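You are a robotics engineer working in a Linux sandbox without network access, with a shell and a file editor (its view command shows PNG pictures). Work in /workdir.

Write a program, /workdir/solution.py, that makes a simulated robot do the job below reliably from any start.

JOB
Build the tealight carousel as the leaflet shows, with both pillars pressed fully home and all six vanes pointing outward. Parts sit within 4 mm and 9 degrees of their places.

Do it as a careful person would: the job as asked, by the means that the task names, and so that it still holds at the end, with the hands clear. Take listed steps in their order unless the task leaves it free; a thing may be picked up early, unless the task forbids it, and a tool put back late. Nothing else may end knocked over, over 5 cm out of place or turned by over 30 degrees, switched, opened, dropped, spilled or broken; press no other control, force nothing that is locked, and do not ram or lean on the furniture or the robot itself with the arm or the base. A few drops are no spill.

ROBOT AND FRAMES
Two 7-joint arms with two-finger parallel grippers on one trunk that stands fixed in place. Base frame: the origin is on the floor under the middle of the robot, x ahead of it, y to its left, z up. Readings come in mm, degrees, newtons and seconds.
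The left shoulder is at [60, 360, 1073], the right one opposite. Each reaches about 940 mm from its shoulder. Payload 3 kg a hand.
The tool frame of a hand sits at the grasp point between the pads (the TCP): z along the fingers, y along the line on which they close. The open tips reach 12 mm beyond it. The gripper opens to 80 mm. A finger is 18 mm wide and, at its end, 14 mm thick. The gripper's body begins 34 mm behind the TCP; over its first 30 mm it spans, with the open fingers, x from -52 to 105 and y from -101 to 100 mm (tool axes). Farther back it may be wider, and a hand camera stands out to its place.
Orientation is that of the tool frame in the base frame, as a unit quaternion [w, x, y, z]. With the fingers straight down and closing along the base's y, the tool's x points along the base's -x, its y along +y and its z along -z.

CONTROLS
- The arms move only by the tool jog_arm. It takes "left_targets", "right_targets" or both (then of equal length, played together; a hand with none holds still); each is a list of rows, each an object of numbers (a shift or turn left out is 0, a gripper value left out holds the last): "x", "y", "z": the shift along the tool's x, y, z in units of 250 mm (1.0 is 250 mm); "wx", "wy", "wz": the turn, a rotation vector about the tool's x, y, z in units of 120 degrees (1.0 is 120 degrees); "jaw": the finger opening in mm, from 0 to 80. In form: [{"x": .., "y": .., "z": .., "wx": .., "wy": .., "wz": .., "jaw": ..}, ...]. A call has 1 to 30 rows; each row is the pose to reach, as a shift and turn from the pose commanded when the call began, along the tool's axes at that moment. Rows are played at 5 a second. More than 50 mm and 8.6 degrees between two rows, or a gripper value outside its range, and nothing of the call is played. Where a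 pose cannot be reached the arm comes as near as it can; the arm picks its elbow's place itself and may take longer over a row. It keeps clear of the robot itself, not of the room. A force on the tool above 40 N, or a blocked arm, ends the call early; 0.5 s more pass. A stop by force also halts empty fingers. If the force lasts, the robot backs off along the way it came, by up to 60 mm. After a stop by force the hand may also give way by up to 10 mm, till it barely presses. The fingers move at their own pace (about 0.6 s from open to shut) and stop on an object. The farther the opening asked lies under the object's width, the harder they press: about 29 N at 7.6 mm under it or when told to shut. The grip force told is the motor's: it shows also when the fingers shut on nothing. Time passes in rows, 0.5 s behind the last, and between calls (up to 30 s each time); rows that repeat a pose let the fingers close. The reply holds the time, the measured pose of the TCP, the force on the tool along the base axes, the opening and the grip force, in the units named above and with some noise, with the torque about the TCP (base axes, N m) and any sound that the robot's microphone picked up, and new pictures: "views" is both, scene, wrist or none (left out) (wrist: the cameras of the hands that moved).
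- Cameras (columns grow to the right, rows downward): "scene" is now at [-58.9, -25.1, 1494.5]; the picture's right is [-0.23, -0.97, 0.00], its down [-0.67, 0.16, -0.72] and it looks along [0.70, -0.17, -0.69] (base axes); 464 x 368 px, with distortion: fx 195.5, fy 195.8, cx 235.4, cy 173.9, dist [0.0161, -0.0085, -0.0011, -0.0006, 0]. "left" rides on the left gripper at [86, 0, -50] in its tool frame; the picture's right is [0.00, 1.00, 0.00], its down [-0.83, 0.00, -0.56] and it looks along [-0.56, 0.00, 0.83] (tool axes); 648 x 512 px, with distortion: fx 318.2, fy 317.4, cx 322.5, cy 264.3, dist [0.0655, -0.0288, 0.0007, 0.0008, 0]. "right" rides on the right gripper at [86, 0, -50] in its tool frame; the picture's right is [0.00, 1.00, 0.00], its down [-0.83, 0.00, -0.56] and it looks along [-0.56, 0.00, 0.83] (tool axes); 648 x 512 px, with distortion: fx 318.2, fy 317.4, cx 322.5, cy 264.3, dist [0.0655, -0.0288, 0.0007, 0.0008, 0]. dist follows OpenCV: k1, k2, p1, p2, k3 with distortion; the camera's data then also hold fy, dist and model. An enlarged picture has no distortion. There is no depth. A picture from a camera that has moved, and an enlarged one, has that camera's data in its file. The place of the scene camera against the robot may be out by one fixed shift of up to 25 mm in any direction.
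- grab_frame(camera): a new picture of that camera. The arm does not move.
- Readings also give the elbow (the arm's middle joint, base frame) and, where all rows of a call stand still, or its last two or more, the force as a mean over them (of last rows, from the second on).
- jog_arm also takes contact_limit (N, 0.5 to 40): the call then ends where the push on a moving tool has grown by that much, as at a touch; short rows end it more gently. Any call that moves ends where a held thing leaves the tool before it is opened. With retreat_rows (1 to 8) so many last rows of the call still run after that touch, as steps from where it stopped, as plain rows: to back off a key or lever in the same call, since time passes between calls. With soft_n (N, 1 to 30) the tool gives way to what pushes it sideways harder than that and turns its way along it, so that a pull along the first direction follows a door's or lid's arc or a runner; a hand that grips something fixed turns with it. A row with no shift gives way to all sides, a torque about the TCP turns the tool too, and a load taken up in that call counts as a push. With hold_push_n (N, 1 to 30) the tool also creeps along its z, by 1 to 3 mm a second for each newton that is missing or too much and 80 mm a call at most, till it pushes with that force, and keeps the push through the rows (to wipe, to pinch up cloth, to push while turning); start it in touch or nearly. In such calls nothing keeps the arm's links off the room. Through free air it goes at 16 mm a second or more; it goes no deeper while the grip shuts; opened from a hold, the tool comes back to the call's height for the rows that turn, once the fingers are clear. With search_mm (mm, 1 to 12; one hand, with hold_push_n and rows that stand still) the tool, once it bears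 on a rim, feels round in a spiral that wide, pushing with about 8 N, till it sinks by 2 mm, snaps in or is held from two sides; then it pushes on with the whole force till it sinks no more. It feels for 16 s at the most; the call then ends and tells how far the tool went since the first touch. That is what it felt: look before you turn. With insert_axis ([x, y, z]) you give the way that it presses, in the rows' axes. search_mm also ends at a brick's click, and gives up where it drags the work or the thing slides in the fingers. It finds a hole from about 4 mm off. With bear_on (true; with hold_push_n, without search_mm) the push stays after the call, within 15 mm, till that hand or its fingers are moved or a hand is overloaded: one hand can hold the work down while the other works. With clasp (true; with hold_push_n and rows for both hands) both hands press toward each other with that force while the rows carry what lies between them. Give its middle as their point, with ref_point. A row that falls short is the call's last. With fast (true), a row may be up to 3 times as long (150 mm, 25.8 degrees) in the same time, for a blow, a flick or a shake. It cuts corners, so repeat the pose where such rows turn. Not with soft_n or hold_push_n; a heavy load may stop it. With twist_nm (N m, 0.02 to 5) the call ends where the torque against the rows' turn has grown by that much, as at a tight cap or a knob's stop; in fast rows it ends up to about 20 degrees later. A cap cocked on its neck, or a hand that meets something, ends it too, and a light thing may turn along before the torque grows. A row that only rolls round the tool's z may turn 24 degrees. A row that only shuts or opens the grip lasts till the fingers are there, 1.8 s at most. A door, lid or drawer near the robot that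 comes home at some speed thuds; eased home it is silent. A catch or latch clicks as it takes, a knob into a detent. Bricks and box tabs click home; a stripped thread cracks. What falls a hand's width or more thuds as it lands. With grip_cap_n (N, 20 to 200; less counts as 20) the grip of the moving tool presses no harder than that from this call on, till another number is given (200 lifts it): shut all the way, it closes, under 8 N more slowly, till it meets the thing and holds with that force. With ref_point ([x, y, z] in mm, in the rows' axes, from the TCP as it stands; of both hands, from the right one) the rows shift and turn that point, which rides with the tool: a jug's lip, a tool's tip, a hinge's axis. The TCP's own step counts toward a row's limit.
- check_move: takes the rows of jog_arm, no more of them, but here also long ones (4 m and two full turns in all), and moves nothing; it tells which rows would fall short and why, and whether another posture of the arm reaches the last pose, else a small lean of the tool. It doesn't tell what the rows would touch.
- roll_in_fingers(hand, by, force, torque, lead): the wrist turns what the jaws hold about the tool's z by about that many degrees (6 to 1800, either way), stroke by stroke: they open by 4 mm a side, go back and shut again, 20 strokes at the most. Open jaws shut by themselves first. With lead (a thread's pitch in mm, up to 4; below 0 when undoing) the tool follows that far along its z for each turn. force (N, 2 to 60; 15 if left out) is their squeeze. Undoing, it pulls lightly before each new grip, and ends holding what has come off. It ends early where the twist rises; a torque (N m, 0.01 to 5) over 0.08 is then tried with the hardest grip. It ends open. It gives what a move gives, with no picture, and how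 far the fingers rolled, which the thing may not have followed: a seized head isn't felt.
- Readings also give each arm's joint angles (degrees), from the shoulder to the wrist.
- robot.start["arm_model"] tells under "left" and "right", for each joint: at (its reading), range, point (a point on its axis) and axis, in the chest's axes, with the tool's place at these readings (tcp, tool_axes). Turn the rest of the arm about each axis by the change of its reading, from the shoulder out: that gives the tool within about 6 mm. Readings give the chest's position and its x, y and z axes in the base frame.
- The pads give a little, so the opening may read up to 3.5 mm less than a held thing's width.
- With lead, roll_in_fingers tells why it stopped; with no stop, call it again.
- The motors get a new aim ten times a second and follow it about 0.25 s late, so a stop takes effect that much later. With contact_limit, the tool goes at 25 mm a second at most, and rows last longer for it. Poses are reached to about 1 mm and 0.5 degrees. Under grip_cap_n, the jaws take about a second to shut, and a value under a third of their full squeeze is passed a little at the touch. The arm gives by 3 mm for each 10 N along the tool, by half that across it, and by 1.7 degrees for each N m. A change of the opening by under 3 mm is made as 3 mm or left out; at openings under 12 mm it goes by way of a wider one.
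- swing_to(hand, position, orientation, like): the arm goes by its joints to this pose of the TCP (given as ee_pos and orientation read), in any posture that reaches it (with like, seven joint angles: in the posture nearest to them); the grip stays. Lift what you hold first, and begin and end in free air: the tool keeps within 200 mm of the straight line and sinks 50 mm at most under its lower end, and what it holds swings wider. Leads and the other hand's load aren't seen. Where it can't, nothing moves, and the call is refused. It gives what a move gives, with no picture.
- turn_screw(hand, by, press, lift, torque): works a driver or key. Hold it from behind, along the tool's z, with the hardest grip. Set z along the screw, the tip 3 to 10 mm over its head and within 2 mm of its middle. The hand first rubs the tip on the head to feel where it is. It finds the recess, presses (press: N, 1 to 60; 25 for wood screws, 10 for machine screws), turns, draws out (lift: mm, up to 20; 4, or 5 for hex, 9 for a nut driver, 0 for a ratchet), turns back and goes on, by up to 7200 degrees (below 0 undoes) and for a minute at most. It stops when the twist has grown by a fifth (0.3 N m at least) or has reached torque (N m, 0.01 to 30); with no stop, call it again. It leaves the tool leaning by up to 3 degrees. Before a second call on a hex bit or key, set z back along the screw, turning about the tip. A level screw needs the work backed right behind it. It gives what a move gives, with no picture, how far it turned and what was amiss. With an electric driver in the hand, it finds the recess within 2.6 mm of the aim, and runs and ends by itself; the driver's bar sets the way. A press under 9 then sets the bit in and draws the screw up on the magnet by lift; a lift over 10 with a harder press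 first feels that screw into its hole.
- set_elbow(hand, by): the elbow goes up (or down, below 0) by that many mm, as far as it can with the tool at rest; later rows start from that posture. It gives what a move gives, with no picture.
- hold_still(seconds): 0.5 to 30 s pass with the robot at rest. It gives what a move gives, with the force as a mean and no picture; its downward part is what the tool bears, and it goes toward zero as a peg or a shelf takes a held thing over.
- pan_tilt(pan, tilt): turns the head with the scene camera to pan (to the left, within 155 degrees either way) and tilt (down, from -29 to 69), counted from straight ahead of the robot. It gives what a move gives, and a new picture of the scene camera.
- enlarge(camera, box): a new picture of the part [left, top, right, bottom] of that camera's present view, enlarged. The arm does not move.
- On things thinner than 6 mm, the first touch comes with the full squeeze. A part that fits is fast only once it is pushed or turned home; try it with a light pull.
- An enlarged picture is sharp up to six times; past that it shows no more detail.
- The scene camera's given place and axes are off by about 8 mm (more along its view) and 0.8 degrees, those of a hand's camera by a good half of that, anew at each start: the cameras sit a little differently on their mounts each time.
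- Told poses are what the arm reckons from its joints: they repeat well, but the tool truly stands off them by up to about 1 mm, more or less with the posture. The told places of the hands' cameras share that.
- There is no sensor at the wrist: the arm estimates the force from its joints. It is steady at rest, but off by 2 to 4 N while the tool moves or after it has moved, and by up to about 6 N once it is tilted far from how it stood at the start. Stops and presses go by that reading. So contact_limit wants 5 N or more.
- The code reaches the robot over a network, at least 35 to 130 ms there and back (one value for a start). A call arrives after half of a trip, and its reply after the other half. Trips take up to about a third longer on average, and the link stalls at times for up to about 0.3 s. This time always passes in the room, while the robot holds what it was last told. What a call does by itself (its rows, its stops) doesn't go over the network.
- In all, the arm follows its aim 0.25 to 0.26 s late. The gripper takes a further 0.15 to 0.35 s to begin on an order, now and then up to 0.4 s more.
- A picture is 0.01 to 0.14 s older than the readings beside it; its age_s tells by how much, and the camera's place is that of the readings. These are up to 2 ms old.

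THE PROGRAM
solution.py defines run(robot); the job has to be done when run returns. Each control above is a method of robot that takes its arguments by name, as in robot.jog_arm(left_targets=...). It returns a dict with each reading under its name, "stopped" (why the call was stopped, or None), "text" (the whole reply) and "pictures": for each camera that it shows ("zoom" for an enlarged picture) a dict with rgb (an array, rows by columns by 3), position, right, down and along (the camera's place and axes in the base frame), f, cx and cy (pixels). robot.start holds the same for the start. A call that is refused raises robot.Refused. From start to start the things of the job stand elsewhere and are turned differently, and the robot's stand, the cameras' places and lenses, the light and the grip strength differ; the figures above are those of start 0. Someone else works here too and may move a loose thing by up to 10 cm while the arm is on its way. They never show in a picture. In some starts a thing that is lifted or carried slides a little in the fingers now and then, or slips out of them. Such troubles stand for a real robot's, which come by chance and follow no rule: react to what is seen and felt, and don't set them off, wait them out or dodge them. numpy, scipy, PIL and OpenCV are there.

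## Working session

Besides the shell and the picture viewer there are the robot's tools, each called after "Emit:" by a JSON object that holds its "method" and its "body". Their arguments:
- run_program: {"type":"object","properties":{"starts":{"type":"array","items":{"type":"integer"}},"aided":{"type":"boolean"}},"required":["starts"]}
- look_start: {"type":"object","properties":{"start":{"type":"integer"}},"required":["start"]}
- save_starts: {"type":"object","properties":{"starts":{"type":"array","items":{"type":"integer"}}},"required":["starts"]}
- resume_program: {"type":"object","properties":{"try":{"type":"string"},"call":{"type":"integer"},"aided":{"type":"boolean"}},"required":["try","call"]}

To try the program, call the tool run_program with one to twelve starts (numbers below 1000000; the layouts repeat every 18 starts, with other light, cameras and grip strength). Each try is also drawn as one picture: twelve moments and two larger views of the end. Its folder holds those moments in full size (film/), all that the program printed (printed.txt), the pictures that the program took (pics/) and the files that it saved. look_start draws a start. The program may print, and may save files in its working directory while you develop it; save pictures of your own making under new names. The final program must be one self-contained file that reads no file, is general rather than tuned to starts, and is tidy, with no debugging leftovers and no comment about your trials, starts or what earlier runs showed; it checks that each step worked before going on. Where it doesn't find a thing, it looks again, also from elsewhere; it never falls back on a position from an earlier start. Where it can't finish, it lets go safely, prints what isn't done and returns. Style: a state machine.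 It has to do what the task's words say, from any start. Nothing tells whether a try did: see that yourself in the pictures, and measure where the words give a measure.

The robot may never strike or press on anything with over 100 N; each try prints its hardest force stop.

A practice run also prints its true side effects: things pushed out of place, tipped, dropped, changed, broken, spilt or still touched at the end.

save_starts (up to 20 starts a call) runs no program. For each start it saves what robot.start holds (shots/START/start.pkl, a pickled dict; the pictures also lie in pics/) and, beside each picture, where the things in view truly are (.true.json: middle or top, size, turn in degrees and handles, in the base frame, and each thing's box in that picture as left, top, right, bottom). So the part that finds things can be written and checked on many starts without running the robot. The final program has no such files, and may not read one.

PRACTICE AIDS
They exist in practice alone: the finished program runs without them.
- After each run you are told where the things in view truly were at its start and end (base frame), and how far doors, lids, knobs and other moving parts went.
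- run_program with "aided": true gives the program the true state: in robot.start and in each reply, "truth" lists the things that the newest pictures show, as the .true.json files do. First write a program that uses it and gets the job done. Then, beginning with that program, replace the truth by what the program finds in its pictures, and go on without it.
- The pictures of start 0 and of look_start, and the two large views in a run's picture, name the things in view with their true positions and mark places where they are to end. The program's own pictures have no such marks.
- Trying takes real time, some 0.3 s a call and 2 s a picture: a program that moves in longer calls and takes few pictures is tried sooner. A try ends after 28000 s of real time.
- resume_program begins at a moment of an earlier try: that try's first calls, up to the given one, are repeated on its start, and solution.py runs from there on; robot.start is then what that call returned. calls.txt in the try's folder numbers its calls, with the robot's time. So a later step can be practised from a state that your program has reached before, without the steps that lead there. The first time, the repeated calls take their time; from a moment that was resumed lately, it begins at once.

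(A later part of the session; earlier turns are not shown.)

View /tmp/rotors_049.png

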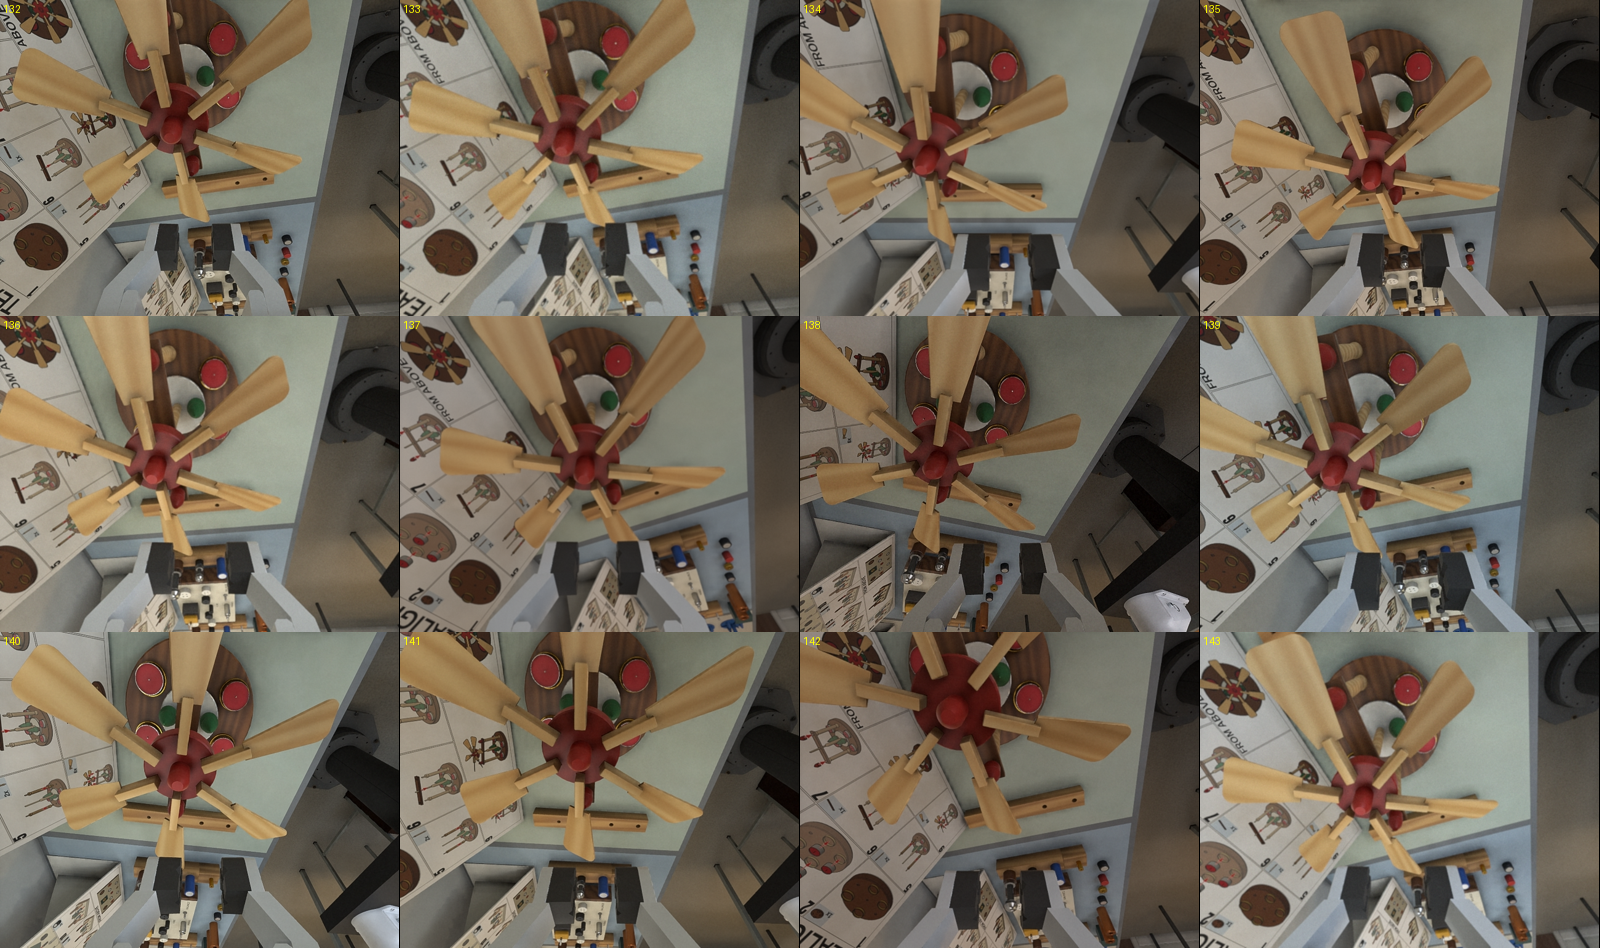

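View /tmp/rotors_048.png

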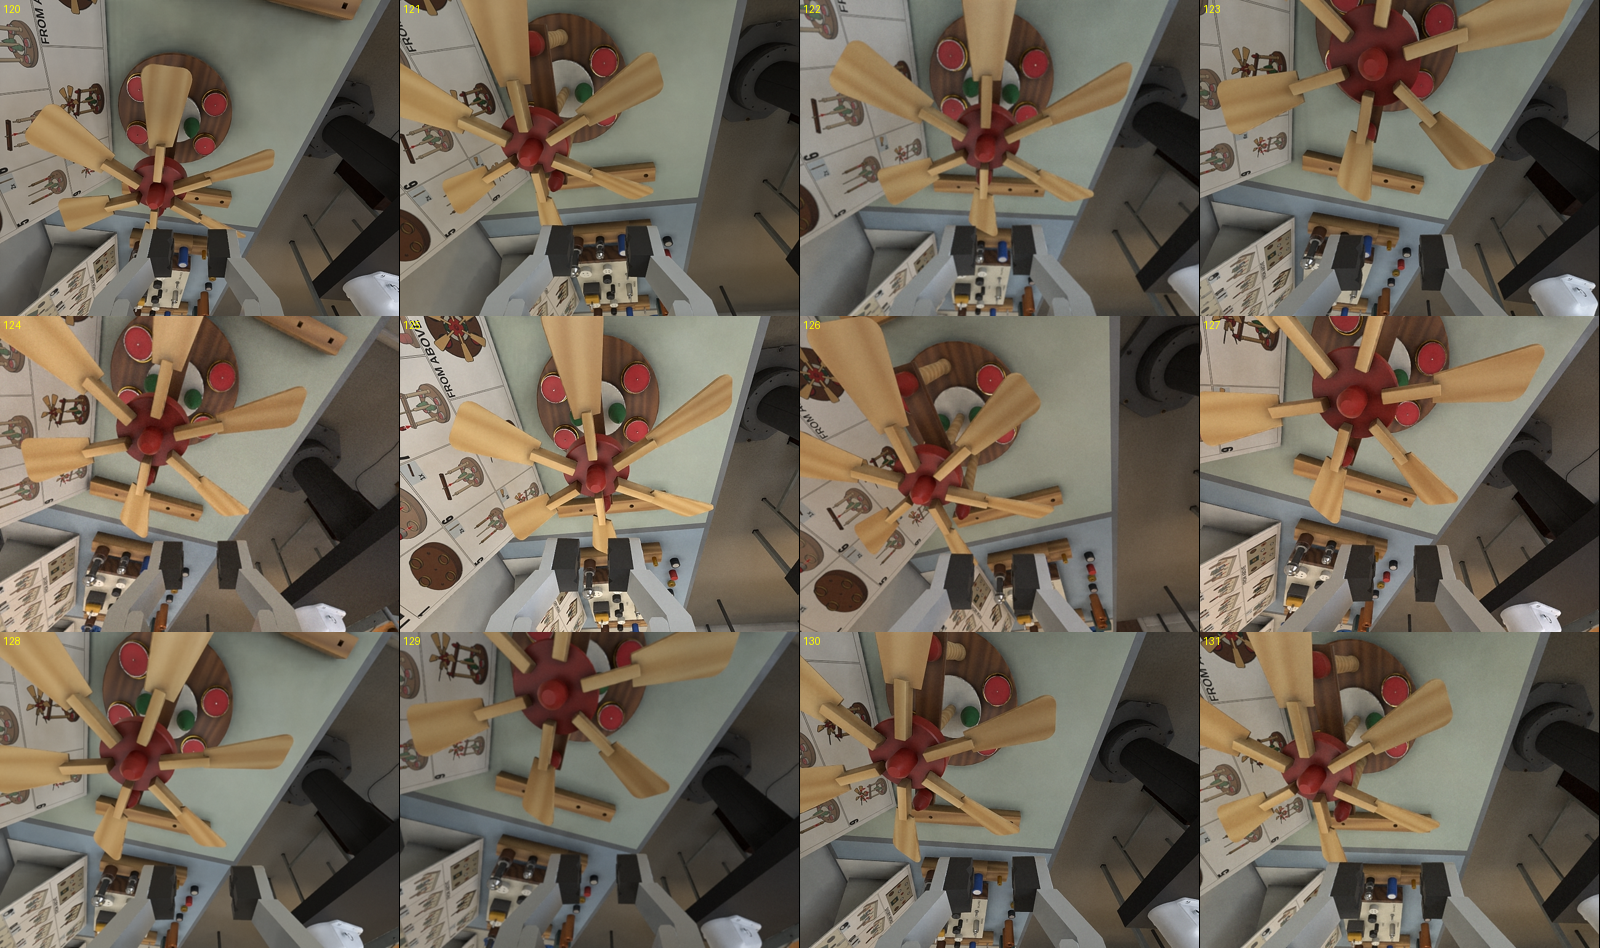

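```bash
cd /workdir && grep -n "no way to get at" solution.py; awk '/def single_out/{f=1} f{print NR": "$0; n++} n>60{exit}' solution.py; echo ......; grep -n "held up\|\"stopped\"\|'stopped'" solution.py; echo ......; tail -75 solution.py
```

```text
2298:            raise Mishap(f"there is no way to get at a {shape.name}")
2463:            raise Mishap("there is no way to get at the top of the pillar")
2282:     def single_out(self):
2283:         """Settles on a part for the seat, and on what has to be done first so that it can be picked up."""
2284:         cell, planner, shape, held = self.cell, self.planner, self.seat.shape, self.outlook[0]
2285:         parts = [part for part in cell.parts if part.shape is shape and not part.seat]
2286:         if not parts:
2287:             raise Mishap(f"no {shape.name} is in sight")
2288:         goals = [seat.pose() for seat in self.seats if seat.shape is shape and not seat.part]
2289:         pick = planner.next_pick(parts, goals, held)
2290:         if self.finds_clearing(cell.lying_on(pick.part)):
2291:             return self.approach
2292:         if pick.cost > least_cost(held) + AWKWARD:
2293:             self.plan = planner.drag(pick.part, held)
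2294:             if self.plan.cost < min(pick.cost, BLOCKED):
2295:                 return self.drag
2296:         self.plan = pick
2297:         if pick.cost >= BLOCKED and not self.finds_clearing(planner.in_the_way(pick.part, held, cell.parts)):
2298:             raise Mishap(f"there is no way to get at a {shape.name}")
2299:         return self.approach
2300: 
2301:     def approach(self):
2302:         """Brings the open hand before the part, and looks whether that lies as it was thought to."""
2303:         cell, pick = self.cell, self.plan
2304:         hand, part, expected = pick.hand, pick.part, pick.part.pose @ pick.approach
2305:         cell.set_jaws(hand, pick.opening + PLAY)
2306:         self.go_near(hand, backed(expected), pick.posture)
2307:         self.look_at(hand, part)
2308:         self.hand, self.inspected = hand, False
2309:         if length(step_between(expected, part.pose @ pick.approach)) > 6:
2310:             return self.choose
2311:         self.plan = self.planner.eased(pick)
2312:         return self.square_up if pick.skew[2] > MOST_TWIST else self.grasp
2313: 
2314:     def square_up(self):
2315:         """Turns a part that lies too much askew for a grasp, by half shutting the fingers around it."""
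2316:         cell, pick = self.cell, self.plan
2317:         cell.slide_freely(pick.hand, backed(pick.part.pose @ pick.approach, 2.0), 5.0, contact_limit=TOUCH)
2318:         cell.ease_jaws(pick.hand, span(pick.width, pick.skew[0], 5.0))
2319:         self.open_and_leave(pick.hand)
2320:         cell.parts.remove(pick.part)
2321:         return self.survey
2322: 
2323:     def drag(self):
2324:         """Pulls a flat part out of a corner."""
2325:         cell, (_, touch, pull) = self.cell, self.plan
2326:         hand, part = touch.hand, touch.part
2327:         cell.set_jaws(hand, 0)
2328:         self.go_near(hand, backed(part.pose @ touch.approach), touch.posture)
2329:         self.look_at(hand, part)
2330:         cell.slide_freely(hand, raised(part.pose @ touch.approach, 3.0), 5.0, contact_limit=TOUCH)
2331:         cell.press_down(hand, DRAG_PUSH, np.zeros(3), 8)
2332:         cell.press_down(hand, DRAG_PUSH, pull, 25)
2333:         cell.slide(hand, raised(hand.tool, DRAG_LIFT), 5.0)
2334:         cell.slide(hand, backed(hand.tool, BACK_OFF - DRAG_LIFT))
2335:         cell.parts.remove(part)
2336:         return self.survey
2337: 
2338:     def grasp(self):
2339:         cell, pick, hand, part = self.cell, self.plan, self.hand, self.plan.part
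2340:         self.planner.failures.append(part.pose @ pick.approach)
2341:         self.close_on(hand, part, pick.approach, pick.width)
2342:         part.pose = hand.tool @ inverse(pick.grip)
......
1186:            slipped_out = f"({hand.name} hand): the held thing left" in (reply["stopped"] or "")
1218:        return self.call("jog_arm", **{f"{hand.name}_targets": rows}, **guards)["stopped"]
1228:            raise Mishap(f"the {hand.name} hand was held up: {stopped}")
1285:                raise (Mishap if stopped else NoWay)(f"the {hand.name} arm was held up: {stopped or 'out of reach'}")
1293:                             like=posture.tolist())["stopped"]
......

    def aside(self, seat):
        """How far the hub, if it is the seat's part, is off the axis of the base."""
        return (seat.part.centre - self.seats[0].part.centre) * (1, 1, 0) * (seat.shape is HUB)

    def finds_clearing(self, parts):
        """Plans to take one of the parts out of the way, and tells whether that can be done."""
        for pick in map(self.planner.clearing, parts):
            if pick.cost < BLOCKED:
                self.plan = pick
                return True
        return False

    def finds_stop(self, hand):
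        """Plans to put the hand's load down anywhere on the table, and tells whether that can be done."""
        self.hand, self.plan = hand, self.planner.stop(hand)
        return self.plan.cost < BLOCKED

    def go_near(self, hand, tool, posture):
        """Brings the tool to a pose near the one that it has in the posture."""
        self.cell.travel(hand, hand.arm.solve(tool[None], posture[None])[0][0], posture)

    def close_on(self, hand, part, approach, width):
        self.cell.slide_freely(hand, part.pose @ approach, 5.0, contact_limit=TOUCH)
        self.cell.set_jaws(hand, 0)
        if not width - 4.5 < hand.opening < width + 3:
            raise Mishap(f"the {hand.name} fingers stand at {hand.opening:.1f} mm, not on the {part.shape.name}")

    def let_go(self, hand):
        hand.drop()
        self.open_and_leave(hand)

    def open_and_leave(self, hand):
        self.cell.set_jaws(hand, min(hand.opening + PLAY, 80))
        self.cell.slide(hand, backed(hand.tool), 8.0)

    def look_at(self, hand, part):
        if not self.sees(hand, part, RESTING):
            self.cell.parts.remove(part)
            raise Mishap(f"the {part.shape.name} is not where it was")

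    def sees(self, hand, part, slack, *helpers, least=SEEN):
        """Measures the part, and tells whether the pictures bear its pose out."""
        support = self.stock.measure({part: slack}, [hand, *helpers], around(part.centre, part.shape.radius + 12))
        return support[part] > least

    def sees_load(self, hand, slack=IN_FINGERS):
        return self.sees(hand, hand.load, slack, least=WELL_SEEN) or self.sees(hand, hand.load, ASKEW_IN_FINGERS)

    def post_observer(self, hand, posture):
        """Brings the other hand's camera to where it sees the seat from the side."""
        seat, observer = self.seat, self.cell.other(hand)
        leaving = hand.arm.solve(backed(hand.arm.forward(posture))[None], posture[None])[0][0]
        vantages = self.planner.vantage(observer, seat.sights(), seat.part, [posture, leaving])
        if not any(self.cell.try_travel(observer, vantage) for vantage in vantages):
            raise Mishap(f"the {observer.name} camera can't get a view")
        self.stock.register(observer)

    def measure_seat(self, part, height):
        """Measures the part against what bears it, with both cameras."""
        seat, hand = self.seat, self.hand
        loose = {guide.part: BUILT_IN[guide.shape] for guide in seat.guides}
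        loose[part], reach = (IN_FINGERS, 3.0) if hand.load else (LET_GO, 5.0)
        points = np.vstack([around(origin(seat.pose(height)), 45), seat.sights(), carry(part.pose, part.shape.corners)])
        bearer, before = seat.guides[0].part, seat.guides[0].part.pose
        support = self.stock.measure(loose, [hand, self.cell.other(hand)], points, reach)
        self.stock.keep_in_place(bearer, before, loose)
        if support.pop(part) < 0.42:
            raise Mishap(f"the {part.shape.name} is not where it should be")
        if max(support.values()) < 0.42:
            raise Mishap(f"the place for the {part.shape.name} is not where it was")


def run(robot):
    Builder(robot).run()
```

```bash
cd /workdir && sed -n 2195,2281p solution.py; echo ....; sed -n 1210,1262p solution.py; echo ....; sed -n 2455,2490p solution.py
```

```text
            best = max(map(tuple, best + np.vstack([np.zeros(3), np.eye(3), -np.eye(3)])), key=agreement)
        try_out(best)

    def mend_sag_from_aside(self, hands, loose, views, drift):
        """Shifts the first hand as the second one's camera tells, for the beam hides the pillars from its own."""
        hand, beam, scene = hands[0], hands[0].load, self.cell.scene()
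        catch_up(beam, loose[beam], views, scene, drift)
        fit({beam: loose[beam]}, views[:1], scene, drift=drift)
        hand.take(beam)
        error = beam_error(beam, [part for part in loose if part.shape is PILLAR], views[1], scene, drift)
        self.set_sag(hands, shift(error) @ hand.sag, views)

    def set_sag(self, hands, sag, views):
        """Gives the first hand this sag, and keeps the hands' views in step."""
        hands[0].reckon(hands[0].told, sag)
        for view, hand in zip(views, hands):
            view.pose, view.blockers = hand.camera, self.cell.blockers(hand)

    def keep_in_place(self, bearer, pose, loose):
        """Puts what the bearer seems to have moved down to the sag of the hands, so the reckoning doesn't creep."""
        back = pose @ inverse(bearer.pose) if bearer.shape is BASE else shift(origin(pose) - origin(bearer.pose))
        for part in loose:
            part.move_to(back @ part.pose, loose)
        for hand in self.cell.hands:
            hand.reckon(hand.told, back @ hand.sag)


# ---------------------------------------------------------------------------------------------------------------------
# The state machine
# ---------------------------------------------------------------------------------------------------------------------

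TOUCH, PRESS, DRAG_PUSH = 8.0, 30.0, 5.0
MOST_ASIDE, SPINDLE_PLAY = 2.3, 1.2
MOST_TRIES, MOST_SPINS, MOST_MISHAPS, MOST_STEPS = 14, 5, 25, 600
# Where an insertion is tried in turn: along and across the sight of the camera that looks on from the side.
TRIALS = [(0, 0), (0, 0), (2, 0), (-2, 0), (0, 2), (0, -2), (4, 0), (-4, 0), (0, 4), (0, -4)]
# Where the parts that spin freely are taken to turn them: height and width.
SPIN_GRIPS = {TURNTABLE: (SPINDLE_TOP - 6, 5.6), HUB: (HUB_TOP + 27.5, 16.0)}


class Builder:
    """Each state is a method that does one step, checks it and returns the next state."""

    def __init__(self, robot):
        self.cell = Cell(robot)
        self.seats = leaflet()
        self.stock, self.planner = Stock(self.cell, self.seats), Planner(self.cell)
        self.seat = self.hand = self.plan = self.outlook = None
        self.tries, self.spins, self.mishaps, self.inspected = Counter(), Counter(), 0, False

    def run(self):
        state, steps = self.survey, 0
        while state:
            steps += 1
            try:
                state = state() if steps < MOST_STEPS and self.mishaps < MOST_MISHAPS else self.finish()
            except Exception as mishap:
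                print(f"While in state '{state.__name__}': {mishap}.")
                self.mishaps += 1
                state = self.recover

    # States

    def survey(self):
        self.stock.survey()
        if not self.seats[0].part:
            raise Mishap("the base is not in sight")
        self.inspected = True
        return self.survey if any(map(self.stock.is_missing, KIT)) and self.stock.surveys % 3 else self.choose

    def choose(self):
        """Settles on the next step of the leaflet."""
        cell = self.cell
        seat = self.seat = self.next_seat()
        if seat and not seat.part:
            self.outlook = self.planner.outlook(seat.shape, seat.pose(), seat.depth + HOVER)
        for hand in cell.hands:
            if hand.load:
                self.hand = hand
                return self.route
        if seat is None:
            return self.survey if not self.inspected else self.spin if self.spin_needed() else self.finish
        if self.spin_needed():
            return self.spin
        self.tries[seat] += 1
        return self.finish if self.tries[seat] > MOST_TRIES else self.press if seat.part else self.single_out

....
        """Moves the tool straight to the goal, by the stride in each row. Returns why it stopped short, if it did."""
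        step = step_between(hand.tool, goal)
        count = min(int(max(length(step[:3]) / stride, length(step[3:]) / 7)) + 1, 29)
        return self.jog(hand, nudged(hand.tool, np.outer([*range(1, count + 1), count], step / count)), **guards)

    def jog(self, hand, tools, **guards):
        rows = step_between(HERE, inverse(hand.tool) @ tools) / np.repeat([250, 120], 3)
        rows = [dict(zip(("x", "y", "z", "wx", "wy", "wz"), row)) for row in rows.tolist()]
        return self.call("jog_arm", **{f"{hand.name}_targets": rows}, **guards)["stopped"]

    def press_down(self, hand, force, pull, rows):
        """Bears down with the force for so many rows, while the tool is shifted sideways by the pull."""
        tools = shift(np.outer(np.linspace(0, 1, rows), pull)) @ hand.tool
        return self.jog(hand, tools, hold_push_n=force, insert_axis=(-Z @ hand.tool[:3, :3]).tolist())

    def slide_freely(self, hand, goal, stride=20.0, **guards):
        stopped = self.slide(hand, goal, stride, **guards)
        if length(step_between(hand.tool, goal)) > (2.5 if stopped else 6):
            raise Mishap(f"the {hand.name} hand was held up: {stopped}")

    def clear_posture(self, hand, tool):
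        """A posture with the tool at this pose, or above it where that is too near to things; None if there is none."""
        postures, usable = hand.arm.solve(shift(np.outer((0, 50, 100, 160, 220), Z)) @ tool)
        for body in self.at_rest():
            usable &= clearances(hand.solids(postures), body.solids, 25.0).min(1) >= 25
        return postures[usable.argmax()] if usable.any() else None

    def park(self, hand):
        posture = self.clear_posture(hand, shift((610 if hand.load else 540, hand.side * 440, 1060)) @ DOWNWARD)
        if posture is not None:
            self.follow(hand, self.way(hand, posture))

    def travel(self, hand, posture, *further):
        """Brings the arm into the posture. The other one, if empty, makes room for that and the further postures."""
        other = self.other(hand)
        gap = clearances(hand.solids(np.array([posture, *further])), other.solids(other.posture), 30.0).min()
        if gap < 25 and not other.load:
            self.park(other)
        elif gap < 0:
            raise NoWay(f"the {other.name} hand is in the way")
        try:
            way = self.way(hand, posture)
        except NoWay:
            if other.load:
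                raise
            self.park(other)
            way = self.way(hand, posture)
        self.follow(hand, way)

    def try_travel(self, hand, posture):
        try:
            self.travel(hand, posture)
        except NoWay:
....
        seat.fill(part)
        return self.choose

    def press(self):
        """Presses the pillar home with a fingertip on its pin."""
        cell, seat = self.cell, self.seat
        pick = self.planner.poke(seat.part, (PILLAR_HEIGHT + PIN_HEIGHT) * Z)
        if pick.cost >= BLOCKED:
            raise Mishap("there is no way to get at the top of the pillar")
        hand = self.hand = pick.hand
        cell.set_jaws(hand, 0)
        self.go_near(hand, backed(seat.part.pose @ pick.approach), pick.posture)
        self.stock.register(hand)
        cell.slide_freely(hand, backed(seat.part.pose @ pick.approach, 3.0), 8.0, contact_limit=TOUCH)
        cell.press_down(hand, PRESS, np.zeros(3), 20)
        seat.part.pose = seat.pose(np.clip(seat.misfit(hand.tool @ inverse(pick.grip))[1], 0, seat.depth))
        cell.slide(hand, backed(hand.tool))
        self.post_observer(hand, hand.posture)
        self.measure_seat(seat.part, 0.0)
        seat.pressed = seat.misfit(seat.part.pose)[1] < 0.8
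        self.inspected = False
        return self.choose

    def spin(self):
        """Turns the turntable or the hub on its axis, and takes up the play by which the hub leans aside."""
        cell, (seat, degrees) = self.cell, self.spin_needed()
        part, aside = seat.part, self.aside(seat)
        self.spins[seat] += 1
        degrees, pick = min(((way, self.planner.spin(part, *SPIN_GRIPS[part.shape], way))
                             for way in {degrees, degrees - 360 * np.sign(degrees) * (abs(degrees) > 120)}),
                            key=lambda option: option[1].cost)
        if pick.cost >= BLOCKED:
            raise Mishap(f"there is no way to turn the {part.shape.name}")
        hand = self.hand = pick.hand
        cell.set_jaws(hand, pick.width + PLAY)
        self.go_near(hand, backed(part.pose @ pick.grip), pick.posture)
```

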